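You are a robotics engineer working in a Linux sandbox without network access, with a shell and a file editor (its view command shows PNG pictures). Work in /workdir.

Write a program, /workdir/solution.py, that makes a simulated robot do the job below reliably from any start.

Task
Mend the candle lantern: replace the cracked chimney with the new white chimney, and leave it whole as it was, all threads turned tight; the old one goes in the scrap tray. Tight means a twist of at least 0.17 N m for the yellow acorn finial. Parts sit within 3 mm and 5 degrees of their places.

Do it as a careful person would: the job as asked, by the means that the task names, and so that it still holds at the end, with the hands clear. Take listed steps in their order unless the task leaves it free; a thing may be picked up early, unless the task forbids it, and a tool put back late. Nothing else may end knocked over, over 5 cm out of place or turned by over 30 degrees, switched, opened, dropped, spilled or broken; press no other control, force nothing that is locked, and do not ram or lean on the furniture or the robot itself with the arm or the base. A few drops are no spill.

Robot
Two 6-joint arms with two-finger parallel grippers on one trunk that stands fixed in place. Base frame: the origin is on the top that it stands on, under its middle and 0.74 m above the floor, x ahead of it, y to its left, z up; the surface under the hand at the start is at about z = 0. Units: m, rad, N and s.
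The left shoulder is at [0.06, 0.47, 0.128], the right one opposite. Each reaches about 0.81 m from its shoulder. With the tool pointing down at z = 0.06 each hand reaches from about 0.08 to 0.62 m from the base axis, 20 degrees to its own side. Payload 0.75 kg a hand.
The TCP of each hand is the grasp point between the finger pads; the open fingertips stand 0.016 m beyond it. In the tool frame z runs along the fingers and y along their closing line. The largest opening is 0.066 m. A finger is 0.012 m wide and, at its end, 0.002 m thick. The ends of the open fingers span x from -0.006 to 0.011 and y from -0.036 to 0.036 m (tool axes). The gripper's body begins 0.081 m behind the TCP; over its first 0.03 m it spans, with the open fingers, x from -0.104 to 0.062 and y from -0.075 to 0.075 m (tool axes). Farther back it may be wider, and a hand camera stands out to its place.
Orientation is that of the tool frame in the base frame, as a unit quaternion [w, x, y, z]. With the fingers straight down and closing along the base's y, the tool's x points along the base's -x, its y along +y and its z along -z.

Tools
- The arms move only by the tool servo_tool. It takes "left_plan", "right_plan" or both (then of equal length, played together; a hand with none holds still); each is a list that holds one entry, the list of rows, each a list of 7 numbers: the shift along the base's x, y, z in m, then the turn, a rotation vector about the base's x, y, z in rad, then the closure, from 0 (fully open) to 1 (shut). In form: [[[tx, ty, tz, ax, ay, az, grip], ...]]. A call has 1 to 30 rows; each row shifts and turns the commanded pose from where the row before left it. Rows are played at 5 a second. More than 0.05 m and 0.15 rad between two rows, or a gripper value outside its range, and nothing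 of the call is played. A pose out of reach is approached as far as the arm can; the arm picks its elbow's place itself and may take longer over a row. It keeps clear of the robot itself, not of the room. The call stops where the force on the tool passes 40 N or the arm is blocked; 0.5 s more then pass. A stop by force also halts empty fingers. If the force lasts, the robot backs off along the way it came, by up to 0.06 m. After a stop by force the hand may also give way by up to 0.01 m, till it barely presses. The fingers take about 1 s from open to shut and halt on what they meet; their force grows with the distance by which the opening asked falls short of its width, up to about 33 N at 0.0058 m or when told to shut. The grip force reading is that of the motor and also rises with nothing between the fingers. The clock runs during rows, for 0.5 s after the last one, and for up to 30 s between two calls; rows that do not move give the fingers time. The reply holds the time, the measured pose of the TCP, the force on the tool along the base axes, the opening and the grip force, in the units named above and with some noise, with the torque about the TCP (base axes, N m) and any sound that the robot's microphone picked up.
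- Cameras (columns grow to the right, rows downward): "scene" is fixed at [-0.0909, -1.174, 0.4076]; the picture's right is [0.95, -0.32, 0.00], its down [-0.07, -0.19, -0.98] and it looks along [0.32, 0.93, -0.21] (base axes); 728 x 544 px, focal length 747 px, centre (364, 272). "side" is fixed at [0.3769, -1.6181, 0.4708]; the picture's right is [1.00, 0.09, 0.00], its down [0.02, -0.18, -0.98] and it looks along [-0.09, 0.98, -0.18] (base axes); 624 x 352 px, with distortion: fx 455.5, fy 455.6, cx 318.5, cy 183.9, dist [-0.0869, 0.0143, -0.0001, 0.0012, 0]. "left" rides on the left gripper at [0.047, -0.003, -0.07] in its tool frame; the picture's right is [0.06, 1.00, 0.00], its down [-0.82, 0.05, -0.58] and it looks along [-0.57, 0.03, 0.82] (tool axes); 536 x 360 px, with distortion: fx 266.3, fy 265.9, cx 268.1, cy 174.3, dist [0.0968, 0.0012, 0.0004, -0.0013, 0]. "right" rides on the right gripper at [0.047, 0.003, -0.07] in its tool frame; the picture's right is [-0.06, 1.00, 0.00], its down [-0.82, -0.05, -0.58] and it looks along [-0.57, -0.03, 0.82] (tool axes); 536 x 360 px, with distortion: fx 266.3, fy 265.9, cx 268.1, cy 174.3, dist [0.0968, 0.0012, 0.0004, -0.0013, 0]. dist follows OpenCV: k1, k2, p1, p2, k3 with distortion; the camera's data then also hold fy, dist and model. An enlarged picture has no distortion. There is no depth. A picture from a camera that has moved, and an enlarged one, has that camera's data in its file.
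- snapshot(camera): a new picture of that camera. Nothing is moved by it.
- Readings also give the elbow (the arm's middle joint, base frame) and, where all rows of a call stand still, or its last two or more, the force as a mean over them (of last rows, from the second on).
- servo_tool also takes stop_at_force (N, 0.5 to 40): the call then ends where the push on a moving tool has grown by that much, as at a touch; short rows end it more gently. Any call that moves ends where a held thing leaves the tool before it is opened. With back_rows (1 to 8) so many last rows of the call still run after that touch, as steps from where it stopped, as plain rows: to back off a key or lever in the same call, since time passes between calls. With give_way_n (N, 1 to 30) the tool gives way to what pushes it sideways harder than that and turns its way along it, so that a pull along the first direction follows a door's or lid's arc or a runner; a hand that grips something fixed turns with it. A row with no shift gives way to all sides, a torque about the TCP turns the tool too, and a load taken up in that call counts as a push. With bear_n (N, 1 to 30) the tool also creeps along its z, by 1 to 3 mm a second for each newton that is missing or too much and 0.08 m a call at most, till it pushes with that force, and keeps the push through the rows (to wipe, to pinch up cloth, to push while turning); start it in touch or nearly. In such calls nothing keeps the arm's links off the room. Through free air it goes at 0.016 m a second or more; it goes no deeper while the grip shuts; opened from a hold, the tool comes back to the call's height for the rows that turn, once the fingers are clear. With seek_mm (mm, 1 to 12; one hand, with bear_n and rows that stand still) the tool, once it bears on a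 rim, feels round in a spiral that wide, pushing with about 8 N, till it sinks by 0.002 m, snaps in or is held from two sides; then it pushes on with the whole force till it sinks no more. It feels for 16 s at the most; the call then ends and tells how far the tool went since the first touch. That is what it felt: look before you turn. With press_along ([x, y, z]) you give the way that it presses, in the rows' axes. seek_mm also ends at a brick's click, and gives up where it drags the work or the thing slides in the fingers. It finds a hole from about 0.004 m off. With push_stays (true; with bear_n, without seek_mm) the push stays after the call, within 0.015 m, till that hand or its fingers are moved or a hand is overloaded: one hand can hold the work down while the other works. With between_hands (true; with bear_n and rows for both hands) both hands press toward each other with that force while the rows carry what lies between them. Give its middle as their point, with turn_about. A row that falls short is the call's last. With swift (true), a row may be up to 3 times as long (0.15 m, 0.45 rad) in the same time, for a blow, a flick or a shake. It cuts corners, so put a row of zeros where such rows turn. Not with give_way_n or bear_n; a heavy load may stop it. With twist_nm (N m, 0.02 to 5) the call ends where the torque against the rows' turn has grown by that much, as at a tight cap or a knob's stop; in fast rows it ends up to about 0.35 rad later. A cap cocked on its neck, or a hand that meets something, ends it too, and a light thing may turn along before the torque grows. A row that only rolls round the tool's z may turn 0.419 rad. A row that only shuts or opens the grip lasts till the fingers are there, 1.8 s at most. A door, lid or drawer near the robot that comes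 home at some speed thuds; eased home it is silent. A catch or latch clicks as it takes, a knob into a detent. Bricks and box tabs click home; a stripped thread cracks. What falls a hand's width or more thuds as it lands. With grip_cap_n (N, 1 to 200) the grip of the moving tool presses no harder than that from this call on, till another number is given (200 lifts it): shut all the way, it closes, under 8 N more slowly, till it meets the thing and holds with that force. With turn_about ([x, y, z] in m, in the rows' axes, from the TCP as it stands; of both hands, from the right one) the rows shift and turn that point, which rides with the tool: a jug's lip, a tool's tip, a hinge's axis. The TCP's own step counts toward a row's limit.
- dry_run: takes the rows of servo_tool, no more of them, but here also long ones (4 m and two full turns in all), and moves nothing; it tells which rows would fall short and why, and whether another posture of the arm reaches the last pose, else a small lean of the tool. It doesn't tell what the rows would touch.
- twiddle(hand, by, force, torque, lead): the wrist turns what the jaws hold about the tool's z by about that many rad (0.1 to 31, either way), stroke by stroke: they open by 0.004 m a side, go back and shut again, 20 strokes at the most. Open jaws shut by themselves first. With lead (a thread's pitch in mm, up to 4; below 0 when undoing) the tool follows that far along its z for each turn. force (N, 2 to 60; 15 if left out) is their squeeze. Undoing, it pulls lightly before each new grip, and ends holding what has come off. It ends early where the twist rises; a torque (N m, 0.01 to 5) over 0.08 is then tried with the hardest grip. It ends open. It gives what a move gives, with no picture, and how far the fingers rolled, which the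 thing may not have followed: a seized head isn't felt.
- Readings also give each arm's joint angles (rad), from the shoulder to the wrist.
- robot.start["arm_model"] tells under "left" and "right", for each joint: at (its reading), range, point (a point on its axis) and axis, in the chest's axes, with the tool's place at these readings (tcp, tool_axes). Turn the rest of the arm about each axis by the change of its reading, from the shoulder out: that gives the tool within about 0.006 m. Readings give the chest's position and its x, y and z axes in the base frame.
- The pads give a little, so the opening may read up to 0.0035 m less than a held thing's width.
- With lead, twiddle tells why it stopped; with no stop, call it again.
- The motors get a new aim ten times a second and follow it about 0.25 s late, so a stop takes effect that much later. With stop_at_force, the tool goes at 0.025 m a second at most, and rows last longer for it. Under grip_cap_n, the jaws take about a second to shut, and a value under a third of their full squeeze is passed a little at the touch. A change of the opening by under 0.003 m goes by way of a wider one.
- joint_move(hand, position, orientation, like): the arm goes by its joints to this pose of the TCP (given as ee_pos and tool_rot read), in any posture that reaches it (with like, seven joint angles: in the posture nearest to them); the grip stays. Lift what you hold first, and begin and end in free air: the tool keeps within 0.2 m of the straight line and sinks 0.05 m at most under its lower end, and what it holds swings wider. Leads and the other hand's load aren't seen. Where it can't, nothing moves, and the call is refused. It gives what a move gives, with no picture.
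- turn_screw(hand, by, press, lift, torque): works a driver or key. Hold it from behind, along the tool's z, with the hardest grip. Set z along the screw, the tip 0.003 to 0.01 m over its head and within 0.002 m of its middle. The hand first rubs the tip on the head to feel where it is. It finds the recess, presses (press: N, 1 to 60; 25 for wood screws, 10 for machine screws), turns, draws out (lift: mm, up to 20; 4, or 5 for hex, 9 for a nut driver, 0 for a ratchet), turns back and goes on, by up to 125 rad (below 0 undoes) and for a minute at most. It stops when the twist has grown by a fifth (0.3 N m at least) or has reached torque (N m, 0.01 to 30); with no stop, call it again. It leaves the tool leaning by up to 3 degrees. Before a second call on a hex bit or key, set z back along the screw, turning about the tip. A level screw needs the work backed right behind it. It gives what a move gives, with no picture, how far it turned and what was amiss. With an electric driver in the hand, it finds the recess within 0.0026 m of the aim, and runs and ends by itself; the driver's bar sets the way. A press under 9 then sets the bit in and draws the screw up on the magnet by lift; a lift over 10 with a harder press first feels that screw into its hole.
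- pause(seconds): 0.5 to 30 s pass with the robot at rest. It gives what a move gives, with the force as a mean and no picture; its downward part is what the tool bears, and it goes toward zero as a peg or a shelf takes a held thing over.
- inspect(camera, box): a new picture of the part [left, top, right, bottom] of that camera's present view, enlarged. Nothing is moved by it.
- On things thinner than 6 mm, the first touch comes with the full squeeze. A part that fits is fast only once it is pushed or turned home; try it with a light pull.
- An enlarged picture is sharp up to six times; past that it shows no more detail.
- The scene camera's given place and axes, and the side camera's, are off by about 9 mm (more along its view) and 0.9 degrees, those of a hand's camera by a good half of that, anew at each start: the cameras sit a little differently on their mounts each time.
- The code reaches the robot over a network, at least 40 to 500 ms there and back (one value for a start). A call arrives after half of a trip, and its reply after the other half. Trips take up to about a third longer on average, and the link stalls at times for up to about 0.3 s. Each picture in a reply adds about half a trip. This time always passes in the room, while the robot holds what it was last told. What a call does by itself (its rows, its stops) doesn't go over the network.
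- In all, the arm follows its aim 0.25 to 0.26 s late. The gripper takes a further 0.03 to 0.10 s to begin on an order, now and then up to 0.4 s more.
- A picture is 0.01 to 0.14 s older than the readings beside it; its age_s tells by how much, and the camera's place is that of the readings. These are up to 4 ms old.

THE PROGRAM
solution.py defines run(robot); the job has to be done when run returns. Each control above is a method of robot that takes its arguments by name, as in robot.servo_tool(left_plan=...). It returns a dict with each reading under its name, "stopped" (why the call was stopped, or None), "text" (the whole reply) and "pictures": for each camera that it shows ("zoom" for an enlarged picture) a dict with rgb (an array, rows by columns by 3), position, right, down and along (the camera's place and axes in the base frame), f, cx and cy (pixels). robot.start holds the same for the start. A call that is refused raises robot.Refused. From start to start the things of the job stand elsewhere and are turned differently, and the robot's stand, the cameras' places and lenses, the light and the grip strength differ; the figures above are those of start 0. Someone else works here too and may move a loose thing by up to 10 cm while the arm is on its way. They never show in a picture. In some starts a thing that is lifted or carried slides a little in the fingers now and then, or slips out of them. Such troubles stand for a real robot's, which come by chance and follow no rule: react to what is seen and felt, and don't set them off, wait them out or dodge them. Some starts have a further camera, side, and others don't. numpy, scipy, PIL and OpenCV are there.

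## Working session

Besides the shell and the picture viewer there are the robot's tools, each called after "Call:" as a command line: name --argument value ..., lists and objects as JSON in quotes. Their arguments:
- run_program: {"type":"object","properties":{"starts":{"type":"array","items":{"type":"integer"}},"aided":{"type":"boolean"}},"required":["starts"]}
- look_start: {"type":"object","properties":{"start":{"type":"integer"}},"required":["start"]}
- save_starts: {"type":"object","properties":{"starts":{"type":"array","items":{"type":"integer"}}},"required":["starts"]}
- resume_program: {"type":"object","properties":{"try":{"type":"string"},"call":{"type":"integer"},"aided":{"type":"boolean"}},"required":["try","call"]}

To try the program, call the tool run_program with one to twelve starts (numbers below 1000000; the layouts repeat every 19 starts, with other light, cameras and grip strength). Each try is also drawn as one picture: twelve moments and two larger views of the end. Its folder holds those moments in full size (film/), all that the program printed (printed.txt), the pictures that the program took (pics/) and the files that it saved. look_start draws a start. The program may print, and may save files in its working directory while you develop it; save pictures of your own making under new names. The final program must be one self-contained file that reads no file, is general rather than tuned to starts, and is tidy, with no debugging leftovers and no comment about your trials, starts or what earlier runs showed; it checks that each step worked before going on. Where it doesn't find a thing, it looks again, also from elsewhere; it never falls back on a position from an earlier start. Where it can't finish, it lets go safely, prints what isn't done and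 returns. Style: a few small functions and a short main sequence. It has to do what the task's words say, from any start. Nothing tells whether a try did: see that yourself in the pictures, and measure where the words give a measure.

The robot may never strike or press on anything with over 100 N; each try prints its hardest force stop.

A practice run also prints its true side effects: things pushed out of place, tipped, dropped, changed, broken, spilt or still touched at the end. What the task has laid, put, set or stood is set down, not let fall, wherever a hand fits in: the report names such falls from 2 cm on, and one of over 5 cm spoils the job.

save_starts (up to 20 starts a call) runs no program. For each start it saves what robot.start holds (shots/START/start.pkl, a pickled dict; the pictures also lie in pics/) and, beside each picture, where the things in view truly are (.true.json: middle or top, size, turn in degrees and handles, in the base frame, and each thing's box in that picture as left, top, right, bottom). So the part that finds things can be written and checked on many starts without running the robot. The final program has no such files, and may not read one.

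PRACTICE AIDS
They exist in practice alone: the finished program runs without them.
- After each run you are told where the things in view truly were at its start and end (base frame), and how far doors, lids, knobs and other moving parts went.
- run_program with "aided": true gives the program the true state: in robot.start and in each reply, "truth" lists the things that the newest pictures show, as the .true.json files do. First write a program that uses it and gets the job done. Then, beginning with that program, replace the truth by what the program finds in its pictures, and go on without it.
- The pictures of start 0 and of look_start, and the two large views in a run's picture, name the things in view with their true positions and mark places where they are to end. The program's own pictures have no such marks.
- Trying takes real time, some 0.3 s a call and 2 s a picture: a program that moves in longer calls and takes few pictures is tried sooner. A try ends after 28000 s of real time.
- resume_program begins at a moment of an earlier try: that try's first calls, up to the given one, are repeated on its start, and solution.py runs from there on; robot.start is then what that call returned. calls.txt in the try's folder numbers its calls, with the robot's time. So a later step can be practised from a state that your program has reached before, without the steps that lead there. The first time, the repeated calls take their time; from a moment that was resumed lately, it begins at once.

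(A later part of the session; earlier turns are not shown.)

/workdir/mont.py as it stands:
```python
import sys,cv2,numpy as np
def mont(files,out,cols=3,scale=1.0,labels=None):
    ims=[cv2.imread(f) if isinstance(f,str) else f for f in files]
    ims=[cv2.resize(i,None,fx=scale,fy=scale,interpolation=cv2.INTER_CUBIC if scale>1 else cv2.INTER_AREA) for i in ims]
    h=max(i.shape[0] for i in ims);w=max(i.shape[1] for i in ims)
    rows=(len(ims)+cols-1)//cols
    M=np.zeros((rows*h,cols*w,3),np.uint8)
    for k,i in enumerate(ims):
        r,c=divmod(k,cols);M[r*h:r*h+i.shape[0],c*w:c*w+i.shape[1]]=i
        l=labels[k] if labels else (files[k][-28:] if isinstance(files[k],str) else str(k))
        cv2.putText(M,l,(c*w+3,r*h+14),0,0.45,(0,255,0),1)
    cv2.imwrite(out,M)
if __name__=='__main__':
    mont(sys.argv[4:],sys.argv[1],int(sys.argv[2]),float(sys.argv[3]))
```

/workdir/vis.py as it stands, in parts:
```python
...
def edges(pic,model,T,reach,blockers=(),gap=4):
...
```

View /workdir/v/a.png

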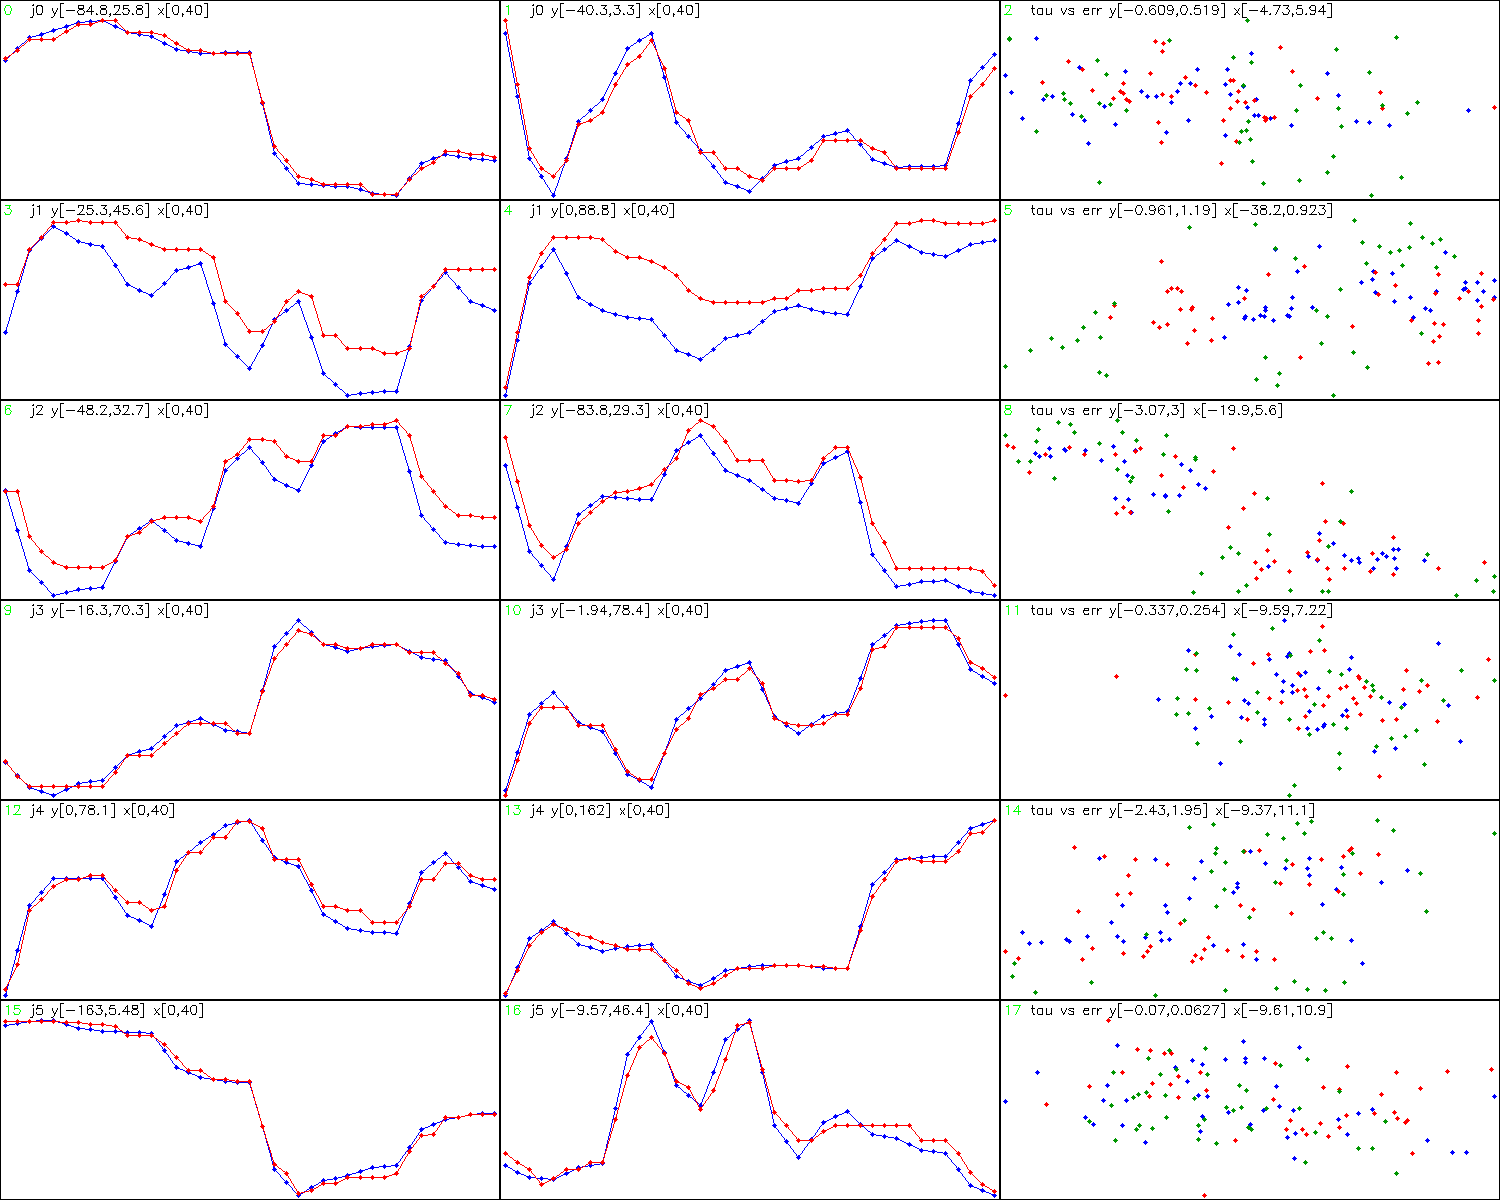

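```bash
cd /workdir; cat > core.py <<'E'
import cv2
import numpy as np
from numpy.linalg import inv, norm
from scipy.optimize import least_squares
from scipy.spatial import ConvexHull
from scipy.spatial.transform import Rotation


class Trouble(Exception):
    """A step did not work."""


# ---------------------------------------------------------------- geometry

def frame(shift=(0, 0, 0), turn=(0, 0, 0)):
    pose = np.eye(4)
    pose[:3, :3] = Rotation.from_rotvec(turn).as_matrix()
    pose[:3, 3] = shift
    return pose


def from_axes(place, axes):
    return frame(place, Rotation.from_matrix(np.transpose(axes)).as_rotvec())


def apply(pose, points):
    return np.asarray(points) @ pose[:3, :3].T + pose[:3, 3]


def turn_of(pose):
    return Rotation.from_matrix(pose[:3, :3]).as_rotvec()


def twist(pose):
    return np.r_[pose[:3, 3], turn_of(pose)]


def gap(goal, pose):
    """Shift and turn, in the base's axes, from one pose to another."""
    return np.r_[goal[:3, 3] - pose[:3, 3], turn_of(goal @ inv(pose))]


def raised(pose, by):
    return frame([0, 0, by]) @ pose


def heading(vector):
    return np.arctan2(vector[1], vector[0])


def unit(angle):
    return np.array([np.cos(angle), np.sin(angle), 0.0])


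def wrap(angle):
    return (angle + np.pi) % (2 * np.pi) - np.pi


def upright(place, yaw=0.0):
    return frame(place, [0, 0, yaw])


def downward(place, yaw, lean=0.0):
    """Tool pose with the fingers down, the camera facing along yaw and the tips leaning that way."""
    return upright(place, yaw) @ frame(turn=[0, np.pi - lean, 0])


# ---------------------------------------------------------------- shapes

class Solid:
    """A convex piece of a thing; colour names the picture channel in which it stands out."""

    def __init__(self, points, colour=None, weight=1.0):
        hull = ConvexHull(points)
        self.points = points[hull.vertices]
        self.planes = np.unique(hull.equations.round(6), axis=0)
        self.colour, self.weight = colour, weight

    def hides(self, eye, points):
        height = self.planes[:, :3] @ eye + self.planes[:, 3] + 2e-4
        slope = (points - eye) @ self.planes[:, :3].T
        cut = -height / np.where(abs(slope) < 1e-12, 1e-12, slope)
        enter = np.where(slope < 0, cut, 0).max(1)
        leave = np.where(slope >= 0, cut, 1).min(1)
        return np.maximum(enter, 0) < np.minimum(leave, 1)


def lathe(profile, colour=None, at=(0, 0, 0), sides=48, weight=1.0):
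    """A turned piece from its (radius, height) pairs in mm."""
    angles = np.arange(sides) * 2 * np.pi / sides
    rings = [np.c_[r * np.cos(angles), r * np.sin(angles), np.full(sides, z)] for r, z in profile]
    return Solid(np.vstack(rings) / 1000 + at, colour, weight)


def finial_shape(at=(0, 0, 0)):
    return lathe([(11.5, 1.2), (12.35, 2), (12.35, 17.5), (8.9, 25.5), (2, 30.8)], 'yellow', at, 24)


def ring_shape():
    round_ring, round_wire = np.meshgrid(np.arange(20) * np.pi / 10, np.arange(12) * np.pi / 6)
    radius = 17 + 3 * np.cos(round_wire)
    points = [radius * np.cos(round_ring), 3 * np.sin(round_wire), 208 + radius * np.sin(round_ring)]
    return Solid(np.reshape(points, (3, -1)).T / 1000, 'copper', 0.5)


def finger_shapes(width, margin=0.0):
    """Both fingers in the tool frame; with a margin they are padded and include the knuckles."""
    corners = np.array([[9.3, 0, 14.6], [9.3, 2, 14.6], [-0.6, 0, 14.6], [-0.6, 2, 14.6],
                        [20.4, 5.5, -40], [20.4, 25.7, -40], [-20.3, 5.5, -40], [-20.3, 25.7, -40]])
    pieces = [corners / 1000]
    if margin:
        steps = np.vstack([np.eye(3), -np.eye(3)]) * margin
        pieces = [(pieces[0][:, None] + steps).reshape(-1, 3),
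                  np.array([[x, y, z] for x, z in ((19, -36), (30, -49), (36, -62), (0, -62))
                            for y in (4, 40)]) / 1000]
    return [Solid((piece + [0, width / 2, 0]) * [1, side, 1], 'dark')
            for piece in pieces for side in (1, -1)]


STUDS = [0.062 * unit(angle) for angle in np.radians([90, 210, 330])]
ROOF_TOP = np.array([0, 0, 0.160])
FINIAL = [finial_shape()]
ROOF = [lathe([(78, 150), (78, 160)], 'dark', sides=96),
        lathe([(27, 160), (25, 168), (7, 188)], 'copper'), ring_shape()]
FOOT = [lathe([(82, 0), (82, 14), (74, 24)], 'dark', sides=96)]
SEATED = [finial_shape(stud + ROOF_TOP) for stud in STUDS]


# ---------------------------------------------------------------- pictures

class Picture:
    def __init__(self, data):
        self.rgb = data['rgb'].astype(np.float32)
        self.focal = np.array([data['f'], data.get('fy', data['f'])])
        self.centre = np.array([data['cx'], data['cy']]) - 0.5
        self.dist = np.array(data.get('dist', np.zeros(5)), float)
        self.pose = from_axes(data['position'], [data['right'], data['down'], data['along']])
        self.blockers = []

    def channel(self, colour, rgb=None):
        mix = {'dark': [-1 / 3] * 3, 'light': [1 / 3] * 3, 'yellow': [0.5, 0.5, -1], 'copper': [1, -0.5, -0.5]}
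        return (self.rgb if rgb is None else rgb) @ np.float32(mix[colour])

    def project(self, points):
        """Pixels of points given in the base frame."""
        local = (points - self.pose[:3, 3]) @ self.pose[:3, :3]
        depth = np.maximum(local[..., 2], 1e-3)
        x, y = local[..., 0] / depth, local[..., 1] / depth
        k1, k2, p1, p2, k3 = self.dist
        r2 = np.minimum(x * x + y * y, 2.5)
        k = 1 + r2 * (k1 + r2 * (k2 + r2 * k3))
        bent = [x * k + 2 * p1 * x * y + p2 * (r2 + 2 * x * x), y * k + p1 * (r2 + 2 * y * y) + 2 * p2 * x * y]
        return np.stack(bent, -1) * self.focal + self.centre

    def on_level(self, pixels, height):
        """Points at that height which the pixels show."""
        matrix = np.array([[self.focal[0], 0, self.centre[0]], [0, self.focal[1], self.centre[1]], [0, 0, 1]])
        flat = cv2.undistortPoints(np.reshape(pixels, (-1, 1, 2)).astype(float), matrix, self.dist)[:, 0]
        rays = np.c_[flat, np.ones(len(flat))] @ self.pose[:3, :3].T
        eye = self.pose[:3, 3]
        return eye + rays * (height - eye[2]) / np.minimum(rays[:, 2:], -1e-3)

    def inside(self, pixels):
        return ((pixels > 2) & (pixels < np.array(self.rgb.shape[1::-1]) - 3)).all(-1)

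    def sample(self, pixels):
        return cv2.remap(self.rgb, pixels.astype(np.float32), None, cv2.INTER_LINEAR,
                         borderMode=cv2.BORDER_REPLICATE)


def outline(picture, solid, pose):
    """Evenly spaced points of a solid's outline: its own coordinates, pixels and outward normals."""
    local = apply(inv(picture.pose) @ pose, solid.points)
    if local[:, 2].min() < 0.003:
        return np.zeros((0, 3)), np.zeros((0, 2)), np.zeros((0, 2))
    flat = local[:, :2] / local[:, 2:] * picture.focal
    hull = cv2.convexHull(flat.astype(np.float32), returnPoints=False)[:, 0]
    hull = np.r_[hull, hull[0]]
    run = np.r_[0, np.cumsum(norm(np.diff(flat[hull], axis=0), axis=1))]
    count = int(np.clip(run[-1] / 4, 12, 400))
    stops = (np.arange(count) + 0.5) * run[-1] / count
    side = np.searchsorted(run, stops) - 1
    share = ((stops - run[side]) / (run[side + 1] - run[side]))[:, None]
    first, last = hull[side], hull[side + 1]
    share = share / local[last, 2:] / (share / local[last, 2:] + (1 - share) / local[first, 2:])
    along = solid.points[last] - solid.points[first]
    points = solid.points[first] + share * along
    pixels = picture.project(apply(pose, points))
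    tangent = picture.project(apply(pose, points + 1e-3 * along)) - pixels
    return points, pixels, tangent[:, ::-1] * [1, -1] / (norm(tangent, axis=1)[:, None] + 1e-15)


def visible_outline(picture, model, pose, blockers=()):
    """The outlines of a model's coloured solids, as far as nothing known hides them."""
    others = [(solid, pose) for solid in model] + list(blockers) + picture.blockers
    for solid in model:
        if solid.colour:
            points, pixels, normals = outline(picture, solid, pose)
            seen = picture.inside(pixels)
            for other, its_pose in others:
                if (other is not solid or its_pose is not pose) and seen.any():
                    back = inv(its_pose)
                    seen[seen] = ~other.hides(apply(back, picture.pose[:3, 3]), apply(back @ pose, points[seen]))
            if seen.any():
                yield solid, points[seen], pixels[seen], normals[seen]


def nearest_edges(picture, colour, pixels, normals, reach):
    """For each outline point, how far along its normal the best edge lies, and how strong it is."""
    steps = np.arange(-reach - 2, reach + 2.01, 0.5)
    lines = pixels[:, None] + normals[:, None] * steps[:, None]
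    aside = normals[:, None, ::-1] * [1, -1]
    values = picture.channel(colour, sum(picture.sample(lines + aside * k) for k in (-1, 0, 1)) / 3)
    fall, steps = values[:, :-4] - values[:, 4:], steps[2:-2]
    before, peak, after = fall[:, :-2], fall[:, 1:-1], fall[:, 2:]
    merit = peak * (peak >= before) * (peak > after) * np.exp(-0.5 * (steps[1:-1] / reach) ** 2)
    best = np.arange(len(pixels)), merit.argmax(1)
    bend = np.minimum(before[best] - 2 * peak[best] + after[best], -1e-6)
    found = merit[best] > 3
    offset = steps[1:-1][best[1]] + 0.25 * (before[best] - after[best]) / bend
    return np.where(found, offset, 0), np.where(found, peak[best], 0)


def fit(picture, model, prior, spread, reach=12, blockers=(), start=None):
    """Pull a model onto the picture's edges. Gives its pose and the share of its outline that matches."""
    pose = prior if start is None else start
    stiffness = np.diag(1 / np.square(spread))
    nudges = [frame(step[:3], step[3:]) for step in np.eye(6) * 1e-6]
    for reach in [r for r in (40, 28, 18, 12, 8, 5, 3, 2, 2) if r <= reach]:
        matches = []
        for solid, points, pixels, normals in visible_outline(picture, model, pose, blockers):
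            offset, strength = nearest_edges(picture, solid.colour, pixels, normals, reach)
            matches.append((points, pixels + normals * offset[:, None], normals,
                            np.minimum(strength / 15, 1) * solid.weight))
        if sum(len(match[0]) for match in matches) < 10:
            return pose, 0.0
        points, goals, normals, weights = map(np.concatenate, zip(*matches))
        for _ in range(4):
            pixels = picture.project(apply(pose, points))
            misses = ((goals - pixels) * normals).sum(1)
            slopes = np.array([((picture.project(apply(pose @ nudge, points)) - pixels) * normals).sum(1)
                               for nudge in nudges]) / 1e-6
            trust = weights / (1 + (4 * misses / reach) ** 2) ** 2 / (reach / 2) ** 2
            step = np.linalg.solve((slopes * trust) @ slopes.T + stiffness,
                                   slopes @ (trust * misses) - stiffness @ twist(inv(prior) @ pose))
            pose = pose @ frame(step[:3], step[3:])
    return pose, np.mean((weights > 0) & (abs(misses) < 1))


# ---------------------------------------------------------------- arms

JOINTS = [0, 1, 3, 4, 5, 6]
LAG = np.array([0.0025, 0.010, 0.008, 0.003, 0.004, 0.004])     # half of each joint's dead band
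OFFSET_SPREAD = np.array([0.02, 0.005, 0.008, 0.04, 0.04, 0.04])
WIDEST = 0.066


class Arm:
    """One arm, with the joint offsets and camera mount that turn its readings into true poses."""

    def __init__(self, robot, name):
        self.robot, self.name, self.state = robot, name, robot.start
        model = robot.start['arm_model'][name]
        chest = from_axes(robot.start['chest position'], robot.start['chest axes'])
        self.home_angles = np.array(model['at'])[JOINTS]
        self.limits = np.array(model['range'])[JOINTS]
        self.pivots = apply(chest, np.array(model['point'])[JOINTS])
        self.axes = np.array(model['axis'])[JOINTS] @ chest[:3, :3].T
        self.home_tool = chest @ from_axes(model['tcp'], model['tool_axes'])
        self.shoulder = self.pivots[1]
        self.mount = inv(self.home_tool) @ Picture(robot.start['pictures'][name]).pose
        self.offsets, self.slack, self.closure = np.zeros(6), np.zeros(6), 0.0

    def chain(self, angles):
        """Tool pose and Jacobian at these joint angles."""
        pose, pivots, axes = np.eye(4), [], []
        for pivot, axis, angle in zip(self.pivots, self.axes, angles - self.home_angles):
            pivots.append(apply(pose, pivot))
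            axes.append(pose[:3, :3] @ axis)
            pose = pose @ frame(pivot, axis * angle) @ frame(-pivot)
        pose = pose @ self.home_tool
        return pose, np.c_[np.cross(axes, pose[:3, 3] - pivots), axes].T

    def solve(self, goal, angles):
        for _ in range(40):
            pose, jacobian = self.chain(angles)
            error = gap(goal, pose)
            if abs(error).max() < 1e-5:
                break
            step = np.linalg.solve(jacobian.T @ jacobian + 1e-5 * np.eye(6), jacobian.T @ error)
            angles = angles + step / max(1, abs(step).max() / 0.4)
        return angles

    def reading(self, key):
        return np.array(self.state[f'{self.name}_{key}'])

    def angles(self):
        read = frame(self.reading('ee_pos'), Rotation.from_quat(np.roll(self.reading('tool_rot'), -1)).as_rotvec())
        return self.solve(read, self.reading('joint angles')[JOINTS])

    def tool(self):
        return self.chain(self.angles() + self.offsets)[0]

    def call(self, control, **arguments):
        self.state = getattr(self.robot, control)(**arguments)
        return self.state

    def play(self, rows, **options):
        for first in range(0, len(rows), 30):
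            plan = [[[float(v) for v in row] + [self.closure] for row in rows[first:first + 30]]]
            if self.call('servo_tool', **{self.name + '_plan': plan}, **options)['stopped']:
                break
        return self.state['stopped']

    def move(self, goal, pace=0.03, **options):
        """One straight move towards a true pose, with each joint's dead band taken up."""
        before = self.angles()
        wanted = self.solve(goal, before + self.offsets) - self.offsets - before
        push = np.clip(wanted / 0.002, -1, 1)
        change = wanted + abs(push) * (np.sign(push) * LAG * 0.8 - self.slack)
        aim = before + self.slack
        step = gap(self.chain(aim + change)[0], self.chain(aim)[0])
        count = int(max(norm(step[:3]) / pace, norm(step[3:]) / 0.12)) + 1
        stopped = self.play([step / count] * count + [np.zeros(6)], **options)
        self.slack = np.clip(self.slack + change - (self.angles() - before), -LAG, LAG)
        return stopped

    def settle(self, goal, within=0.0007, tries=6):
        for _ in range(tries):
            error = gap(goal, self.tool())
            if norm(error[:2]) < within and abs(error[2]) < 2 * within and norm(error[3:]) < 0.012:
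                return True
            self.move(goal)
        return False

    def set_opening(self, width):
        self.closure = float(np.clip(1 - width / WIDEST, 0, 1))
        self.play([np.zeros(6)])
        return float(self.reading('grip_width'))

    def look(self, box=None):
        reply = self.robot.inspect(camera=self.name, box=box) if box else self.robot.snapshot(camera=self.name)
        picture = Picture(next(iter(reply['pictures'].values())))
        picture.angles = self.angles()
        tool = self.tool()
        picture.pose = tool @ self.mount
        picture.blockers = [(solid, tool) for solid in finger_shapes(self.reading('grip_width'), 0.0015)]
        return picture

    def find_mount(self, pictures):
        """Where the camera sits on the hand, from the outline of the open fingers."""
        picture = pictures[0]
        merged = Picture.__new__(Picture)
        merged.__dict__.update(picture.__dict__, rgb=np.max([p.rgb for p in pictures], 0), pose=np.eye(4), blockers=[])
        fingers, prior = finger_shapes(self.reading('grip_width')), inv(self.mount)
        fits = [fit(merged, fingers, prior, [0.01] * 6, 28, start=frame([0, 0, shift]) @ prior)
                for shift in (0, -0.008, 0.008, -0.016, 0.016)]
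        pose, quality = max(fits, key=lambda found: found[1])
        self.mount = inv(pose)
        return quality

    def find_offsets(self, sightings, lantern):
        """Joint offsets from sightings (joint angles, pose in the camera) of the standing lantern."""
        def misses(values):
            place = upright([*values[6:8], 0], values[8])
            rows = [values[:6] / OFFSET_SPREAD]
            for angles, seen in sightings:
                pose = self.chain(angles + values[:6])[0] @ self.mount @ seen
                rows.append(gap(pose @ frame(ROOF_TOP), place @ frame(ROOF_TOP)) / ([0.0006] * 3 + [0.005] * 3))
            return np.concatenate(rows)
        result = least_squares(misses, np.r_[self.offsets, lantern[:2, 3], heading(lantern[:, 0])],
                               x_scale=0.01, loss='soft_l1')
        self.offsets = result.x[:6]
        return upright([*result.x[6:8], 0], result.x[8])
E
cat > dev.py <<'E'

# ---- dev helpers
import pickle, time, sys
np.set_printoptions(precision=4,suppress=True,linewidth=200)
LOG=open('log.txt','w')
def say(*a): print(*a,file=LOG,flush=True)
class Rec:
    def __init__(s,robot): s.r=robot; s.start=robot.start; s.Refused=robot.Refused; s.truth=robot.start.get('truth'); s.n=0; s.pics=[]
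    def __getattr__(s,name):
        def f(**k):
            t=time.time(); r=getattr(s.r,name)(**k); s.n+=1
            if r.get('pictures'): s.truth=r.get('truth')
            if name not in('snapshot','inspect','dry_run'):
                h=k.get('hand') or ('left' if 'left_plan' in k else 'right')
                extra={a:b for a,b in k.items() if not a.endswith('_plan') and a!='hand'}
                more={a:b for a,b in r.items() if not a.startswith(('left','right','chest')) and a not in('text','truth','pictures','clock','stopped')}
                say(f'   [{s.n}] {name} {h} t={r["clock"]} ({time.time()-t:.0f}s)',extra or '','p',r[h+'_ee_pos'],'F',r[h+'_contact_force'],'Tz',r[h+'_wrist_torque'][2],'w',r[h+'_grip_width'],r[h+'_grip_force'],r['stopped'] or '',more or '')
            return r
        return f
    def true(s,n): return [t for t in s.truth if t['name']==n and 'centre' in t]
def tpose(t,z=0): return upright([*t['centre'][:2],z],np.radians(t['yaw']))
def show(pose): 
    return 'p%s tilt%s yaw%.1f'%((pose[:3,3]*1e3).round(1),np.degrees(pose[:2,2]).round(1),np.degrees(heading(pose[:,0])))
def calib(robot,a,L):
    d=L[:3,3]-a.shoulder; az=heading(d); D=norm(d[:2]); sg=1 if a.name=='right' else -1
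    pics=[a.look()]
    for r,side,z in ((min(D-.1,.42),-.35*sg,.28),(min(D-.1,.42),0.1*sg,.29),(min(D-.05,.46),0,.27)):
        p=a.shoulder+r*unit(az+side); p[2]=z
        a.move(downward(p,heading(L[:3,3]-p))); pics.append(a.look())
    m0=a.mount; q=a.find_mount(pics); say('mount',q,twist(a.mount@inv(m0))*1e3)
    S=[]
    for p in pics[1:]:
        p.pose=a.chain(p.angles)[0]@a.mount
        T,q=fit(p,ROOF+FOOT+SEATED,L,[.03]*3+[.1]*3,40); say('lantern',q,show(T))
        if q>.6: S.append((p.angles,inv(p.pose)@T))
    L=a.find_offsets(S,L); say('offsets',np.degrees(a.offsets),show(L))
    return L
E
cat core.py dev.py - > solution.py <<'E'
def run(robot):
    robot=Rec(robot); L=tpose(robot.true('black candle lantern')[0])
    a=Arm(robot,'right'); L=calib(robot,a,L)
    k=int(np.argmin([norm((apply(L,s)-a.shoulder)[:2]) for s in STUDS]))
    S=apply(L,STUDS[k]+ROOF_TOP); yaw=heading(S-a.shoulder)
    def over(z): return downward(S+[0,0,z],yaw)@frame([-.003,0,0])
    a.move(over(.07)); 
    for z in (.05,.021):
        a.settle(over(z)); say('err',gap(over(z),a.tool())*1e3)
        T,q=fit(a.look(),ROOF+FOOT+SEATED,L,[.01,.01,.002,.005,.005,.05],8); say(q,show(T)); L=T; S=apply(L,STUDS[k]+ROOF_TOP)
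    say('err',gap(over(.021),a.tool())*1e3)
    robot.inspect(camera='scene',box=[280,200,450,330])
    say(a.set_opening(0)); a.look(); robot.inspect(camera='scene',box=[280,200,450,330])
    for i in range(3):
        r=a.call('twiddle',hand='right',by=-12,force=25,lead=-1.5); say(r['text']); say('err',gap(over(.021),a.tool())*1e3)
        a.look(); robot.inspect(camera='scene',box=[280,200,450,330]); say(robot.true('yellow acorn finial'),robot.true('black candle lantern'))
        if r['right_grip_width']<.026: break
E
```

```text
(no output)
```

Call:
run_program --starts '[15]' --aided true

```text
start 15: the program ran to its end; ended at 61 s after 22 calls; force stops 0; side effects: finial is still touched; picture: runs/006_start15/film.png
truly, at the start (base frame, m): black candle lantern middle [0.155, 0.0, 0.084], turned -88.0 degrees; white chimney middle [0.143, -0.165, 0.062], turned -74.0 degrees; round lantern roof middle [0.155, 0.0, 0.189], turned -88.0 degrees; yellow acorn finial middle [0.217, 0.002, 0.175], turned -88.0 degrees; yellow acorn finial middle [0.123, 0.052, 0.175], turned -88.0 degrees; yellow acorn finial middle [0.126, -0.055, 0.175], turned -88.0 degrees; cracked chimney middle [0.155, 0.0, 0.086], turned -88.0 degrees; scrap tray top [0.275, -0.29, 0.004], turned -90.0 degrees; finished sample sheep middle [0.515, 0.42, 0.097], turned -102.0 degrees; woolly sheep body middle [0.355, 0.595, 0.03], turned -90.0 degrees; black dowel leg middle [0.251, 0.564, 0.048], turned -90.0 degrees; red drilled plinth middle [0.285, 0.4, 0.02], turned -90.0 degrees; scrap tray middle [0.275, -0.29, 0.015], turned -90.0 degrees; black dowel leg middle [0.251, 0.616, 0.048], turned -90.0 degrees; black dowel leg middle [0.199, 0.564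, 0.048], turned -90.0 degrees; leaflet middle [0.512, -0.055, 0.133], turned -103.0 degrees
truly, at the end (base frame, m): black candle lantern middle [0.155, 0.0, 0.084], turned -87.0 degrees; white chimney middle [0.143, -0.165, 0.062], turned -74.0 degrees; round lantern roof middle [0.155, 0.0, 0.189], turned -87.0 degrees; yellow acorn finial middle [0.217, 0.003, 0.175], turned -87.0 degrees; yellow acorn finial middle [0.121, 0.052, 0.175], turned -87.0 degrees; yellow acorn finial middle [0.127, -0.055, 0.176], turned 118.0 degrees; cracked chimney middle [0.155, 0.0, 0.086], turned -87.0 degrees; scrap tray top [0.275, -0.29, 0.004], turned -90.0 degrees; finished sample sheep middle [0.515, 0.42, 0.097], turned -102.0 degrees; woolly sheep body middle [0.355, 0.595, 0.03], turned -90.0 degrees; black dowel leg middle [0.251, 0.564, 0.048], turned -90.0 degrees; red drilled plinth middle [0.285, 0.4, 0.02], turned -90.0 degrees; black dowel leg middle [0.251, 0.616, 0.048], turned -90.0 degrees; scrap tray middle [0.275, -0.29, 0.015], turned -90.0 degrees; black sheep head middle [0.21, 0.242, 0.041], turned -90.0 degrees; black dowel leg middle [0.199, 0.564, 0.048], turned -90.0 degrees
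```

```bash
cd /workdir; R=runs/006_start15; grep -v "^left\|^chest\|^right_[tewj]" $R/log.txt | cut -c1-420; python3 mont.py v/a.png 3 0.8 $(ls $R/pics/0{1,2}*.png)
```

```text
   [2] servo_tool right t=4.8 (3s)  p [0.2589, -0.1479, 0.277] F [-1.2, -3.0, 0.1] Tz 0.01 w 0.066 0.0  
   [4] servo_tool right t=7.7 (2s)  p [0.0984, -0.0909, 0.2906] F [-1.5, -7.1, -5.2] Tz 0.02 w 0.066 0.1  
   [6] servo_tool right t=9.4 (1s)  p [0.1457, -0.0446, 0.2669] F [-2.4, -9.8, -5.3] Tz -0.03 w 0.066 0.1  
mount 0.8355555555555556 [-2.8636  1.1456 -1.8386 -4.2244  0.8855  0.2964]
lantern 0.8120300751879699 p[162.   -2.5  -1.6] tilt[-0.8  0.5] yaw-87.6
lantern 0.8141891891891891 p[164.5  -1.8   2.2] tilt[-1.   0.2] yaw-88.3
lantern 0.7873015873015873 p[163.3  -2.4   1.7] tilt[-1.   0.2] yaw-88.3
offsets [-0.0001  0.2324 -0.0181  0.9911 -0.3171 -0.442 ] p[155.2   1.8   0. ] tilt[ 0. -0.] yaw-87.5
   [8] servo_tool right t=12.5 (1s)  p [0.1305, -0.0495, 0.2257] F [2.3, 10.3, 3.0] Tz -0.01 w 0.066 0.1  
   [9] servo_tool right t=13.5 (1s)  p [0.1303, -0.0525, 0.211] F [1.7, 9.4, 2.7] Tz 0.01 w 0.066 0.1  
err [-0.032   0.2571  0.6621  1.2735  1.1661  1.8754]
0.7142857142857143 p[155.    1.7   0.6] tilt[ 0.  -0.2] yaw-87.6
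   [11] servo_tool right t=15.1 (1s)  p [0.1299, -0.0533, 0.1808] F [1.1, 5.3, 2.6] Tz 0.0 w 0.066 0.0  
   [12] servo_tool right t=16.1 (1s)  p [0.1291, -0.0542, 0.1816] F [-2.3, -5.3, -3.5] Tz 0.0 w 0.066 0.1  
   [13] servo_tool right t=17.1 (1s)  p [0.1292, -0.0531, 0.1848] F [-1.3, -6.1, -3.2] Tz -0.01 w 0.066 0.2  
   [14] servo_tool right t=18.1 (1s)  p [0.1302, -0.0532, 0.1834] F [0.8, 3.9, 3.3] Tz -0.01 w 0.066 0.1  
err [-0.1966  0.5194 -0.3026 -1.5863  1.459  -3.6643]
0.7314814814814815 p[154.7   1.    0.5] tilt[ 0.1 -0.1] yaw-87.7
err [-0.3389  0.1241 -0.2423 -1.5863  1.459  -3.6643]
   [17] servo_tool right t=20.0 (2s)  p [0.1299, -0.0535, 0.1832] F [0.0, 3.3, 5.0] Tz 0.0 w 0.0235 32.9  
0.0235
   [20] twiddle right t=61.1 (60s) {'by': -12, 'force': 25, 'lead': -1.5} p [0.1297, -0.0553, 0.1848] F [-0.6, -1.1, 0.5] Tz -0.04 w 0.0242 21.7 the arm has no room for the strokes {'fingers rolled': -3.578, 'strokes': 5}
clock: 61.1
right_contact_force: [-0.6, -1.1, 0.5]
right_grip_width: 0.0242
right_grip_force: 21.7
fingers rolled: -3.578
strokes: 5
stopped: the arm has no room for the strokes
err [    0.1656     2.2253    -1.6283     6.4037   -10.4174 -2598.8187]
[{'name': 'yellow acorn finial', 'centre': [0.217, 0.003, 0.175], 'size': [0.025, 0.025, 0.031], 'yaw': -87.0, 'tilt': 0, 'foot_top_z': [0.16, 0.191]}, {'name': 'yellow acorn finial', 'centre': [0.121, 0.052, 0.175], 'size': [0.025, 0.025, 0.031], 'yaw': -87.0, 'tilt': 0, 'foot_top_z': [0.16, 0.191]}, {'name': 'yellow acorn finial', 'centre': [0.127, -0.055, 0.176], 'size': [0.025, 0.025, 0.031], 'yaw': 118.0, 'tilt'
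```

View /workdir/v/a.png

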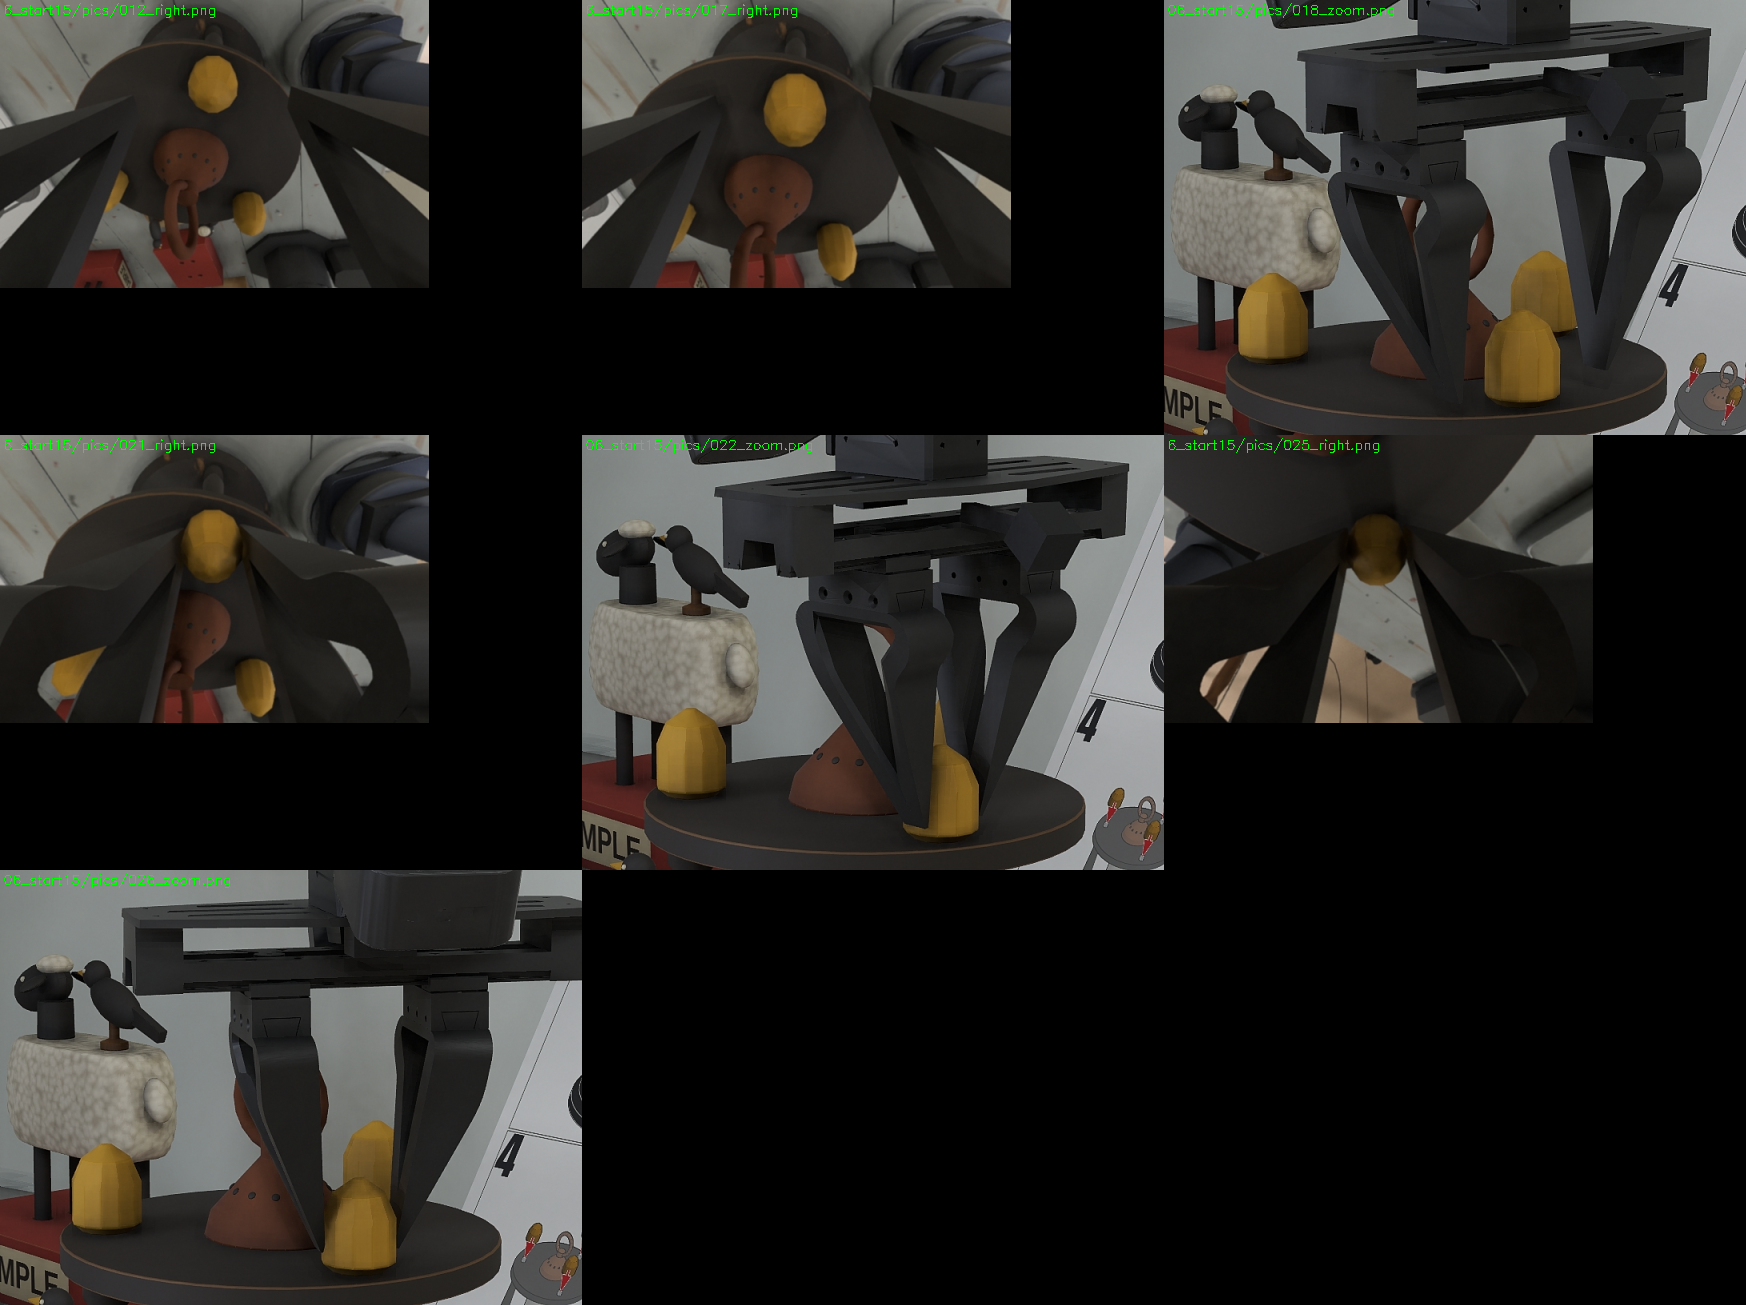

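```bash
cd /workdir; cat core.py dev.py - > solution.py <<'E'
def run(robot):
    robot=Rec(robot); L=tpose(robot.true('black candle lantern')[0]); own=L[0,3]<.24
    b=Arm(robot,'left'); b.move(downward([.33,.45,.31],0))
    a=Arm(robot,'right'); L=calib(robot,a,L)
    k=int(np.argmin([norm((apply(L,s)-a.shoulder)[:2]) for s in STUDS]))
    S=apply(L,STUDS[k]+ROOF_TOP); yaw=heading(S-a.shoulder)
    def over(z,y=0): return downward(S+[0,0,z],yaw+y)
    def fin():
        f=min(robot.true('yellow acorn finial'),key=lambda t:norm((t['centre']-S)[:2])); l=robot.true('black candle lantern')
        say('FIN',f['centre'],f['yaw'],f['tilt'],f['foot_top_z'],'LAN',[(x['centre'],x['yaw'],x['tilt']) for x in l],show(a.tool()))
    a.move(over(.07)); 
    for z in (.05,.022):
        a.settle(over(z)); say('err',gap(over(z),a.tool())*1e3)
        T,q=fit(a.look(),ROOF+FOOT+SEATED,L,[.01,.01,.002,.005,.005,.05],8); say(q,show(T)); L=T; S=apply(L,STUDS[k]+ROOF_TOP)
    fin()
    if not own:
      for i in range(6):
        r=a.call('twiddle',hand='right',by=-6,force=25,lead=-1.5)
        a.look(); fin()
        if r['right_grip_width']<.026: break
      return
    for s in (1,-1):
        z=a.chain(a.angles())[0][:3,2]
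        say(robot.dry_run(right_plan=[[[0,0,0,*map(float,z*.2*s),0]]*25])['text'])
    def roll(by,rise=0,**o):
        z=a.chain(a.angles()+a.slack)[0][:3,2]; n=int(abs(by)/.4)+1
        a.play([np.r_[0,0,rise,z*by]/n]*n,**o)
    a.set_opening(.033); roll(1.6)
    for i in range(9):
        a.set_opening(0)
        if i==0:
            for _ in range(3): roll(-.1)
            roll(-2.84,.0008)
        else: roll(-3.14,.0008)
        a.look(); fin()
        a.set_opening(.033); roll(3.14); a.look(); fin()
E
```

```text
(no output)
```

Call:
run_program --starts '[2,14]' --aided true

```text
start 2: the program ran to its end; ended at 94 s after 77 calls; force stops 0; side effects: finial is still touched; picture: runs/007_start2/film.png
truly, at the start (base frame, m): black candle lantern middle [0.234, -0.001, 0.084], turned -72.0 degrees; white chimney middle [0.386, 0.05, 0.062], turned 11.0 degrees; round lantern roof middle [0.234, -0.001, 0.189], turned -72.0 degrees; yellow acorn finial middle [0.293, 0.019, 0.175], turned -72.0 degrees; yellow acorn finial middle [0.188, 0.041, 0.175], turned -72.0 degrees; yellow acorn finial middle [0.221, -0.061, 0.175], turned -72.0 degrees; cracked chimney middle [0.234, -0.001, 0.086], turned -72.0 degrees; scrap tray top [0.325, -0.34, 0.004], turned -90.0 degrees; black sheep head middle [0.26, 0.192, 0.041], turned -90.0 degrees; wooden crow middle [0.35, 0.174, 0.041], turned -90.0 degrees; scrap tray middle [0.325, -0.34, 0.015], turned -90.0 degrees; red drilled plinth middle [0.335, 0.35, 0.02], turned -90.0 degrees; leaflet middle [0.601, -0.105, 0.133], turned -94.0 degrees
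truly, at the end (base frame, m): black candle lantern middle [0.301, -0.02, 0.084], turned -98.0 degrees; white chimney middle [0.39, 0.052, 0.062], turned 10.0 degrees; round lantern roof middle [0.301, -0.02, 0.189], turned -98.0 degrees; yellow acorn finial middle [0.363, -0.029, 0.175], turned -98.0 degrees; yellow acorn finial middle [0.278, 0.038, 0.175], turned -98.0 degrees; yellow acorn finial middle [0.263, -0.069, 0.177], turned 48.0 degrees; cracked chimney middle [0.302, -0.02, 0.086], turned -97.0 degrees; scrap tray top [0.325, -0.34, 0.004], turned -90.0 degrees; black dowel leg middle [0.301, 0.514, 0.048], turned -90.0 degrees; black dowel leg middle [0.301, 0.566, 0.048], turned -90.0 degrees; black sheep head middle [0.26, 0.192, 0.041], turned -90.0 degrees; woolly sheep body middle [0.405, 0.545, 0.03], turned -90.0 degrees; red drilled plinth middle [0.335, 0.35, 0.02], turned -90.0 degrees; wooden crow middle [0.35, 0.174, 0.041], turned -90.0 degrees; scrap tray middle [0.325, -0.34, 0.015], turned -90.0 degrees; finished sample sheep middle [0.565, 0.37, 0.097], turned -102.0 degrees

start 14: the program ran to its end; ended at 369 s after 30 calls; force stops 0; side effects: none; picture: runs/007_start14/film.png
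truly, at the start (base frame, m): black candle lantern middle [0.259, -0.071, 0.084], turned -107.0 degrees; white chimney middle [0.436, -0.043, 0.062], turned 113.0 degrees; round lantern roof middle [0.259, -0.071, 0.189], turned -107.0 degrees; yellow acorn finial middle [0.319, -0.089, 0.175], turned -107.0 degrees; yellow acorn finial middle [0.245, -0.011, 0.175], turned -107.0 degrees; yellow acorn finial middle [0.214, -0.114, 0.175], turned -107.0 degrees; cracked chimney middle [0.259, -0.071, 0.086], turned -107.0 degrees; scrap tray top [0.294, -0.337, 0.004], turned 105.0 degrees; black dowel leg middle [0.301, 0.464, 0.048], turned -90.0 degrees; woolly sheep body middle [0.405, 0.495, 0.03], turned -90.0 degrees; black dowel leg middle [0.301, 0.516, 0.048], turned -90.0 degrees; black dowel leg middle [0.249, 0.464, 0.048], turned -90.0 degrees; black dowel leg middle [0.249, 0.516, 0.048], turned -90.0 degrees; scrap tray middle [0.294, -0.337, 0.015], turned 105.0 degrees; red drilled plinth middle [0.335, 0.3, 0.02], turned -90.0 degrees; finished sample sheep middle [0.565, 0.32, 0.097], turned -102.0 degrees
truly, at the end (base frame, m): black candle lantern middle [0.255, -0.068, 0.084], turned -104.0 degrees; white chimney middle [0.436, -0.043, 0.062], turned 113.0 degrees; round lantern roof middle [0.255, -0.068, 0.189], turned -104.0 degrees; yellow acorn finial middle [0.315, -0.083, 0.175], turned -104.0 degrees; yellow acorn finial middle [0.238, -0.008, 0.175], turned -104.0 degrees; yellow acorn finial middle [0.212, -0.113, 0.182], turned 54.0 degrees; cracked chimney middle [0.255, -0.068, 0.086], turned -104.0 degrees; scrap tray top [0.294, -0.337, 0.004], turned 105.0 degrees; black dowel leg middle [0.301, 0.464, 0.048], turned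 -90.0 degrees; black dowel leg middle [0.301, 0.516, 0.048], turned -90.0 degrees; black dowel leg middle [0.249, 0.464, 0.048], turned -90.0 degrees; black dowel leg middle [0.249, 0.516, 0.048], turned -90.0 degrees; black sheep head middle [0.26, 0.142, 0.041], turned -90.0 degrees; woolly sheep body middle [0.405, 0.495, 0.03], turned -90.0 degrees; scrap tray middle [0.294, -0.337, 0.015], turned 105.0 degrees; wooden crow middle [0.35, 0.124, 0.041], turned -90.0 degrees
```

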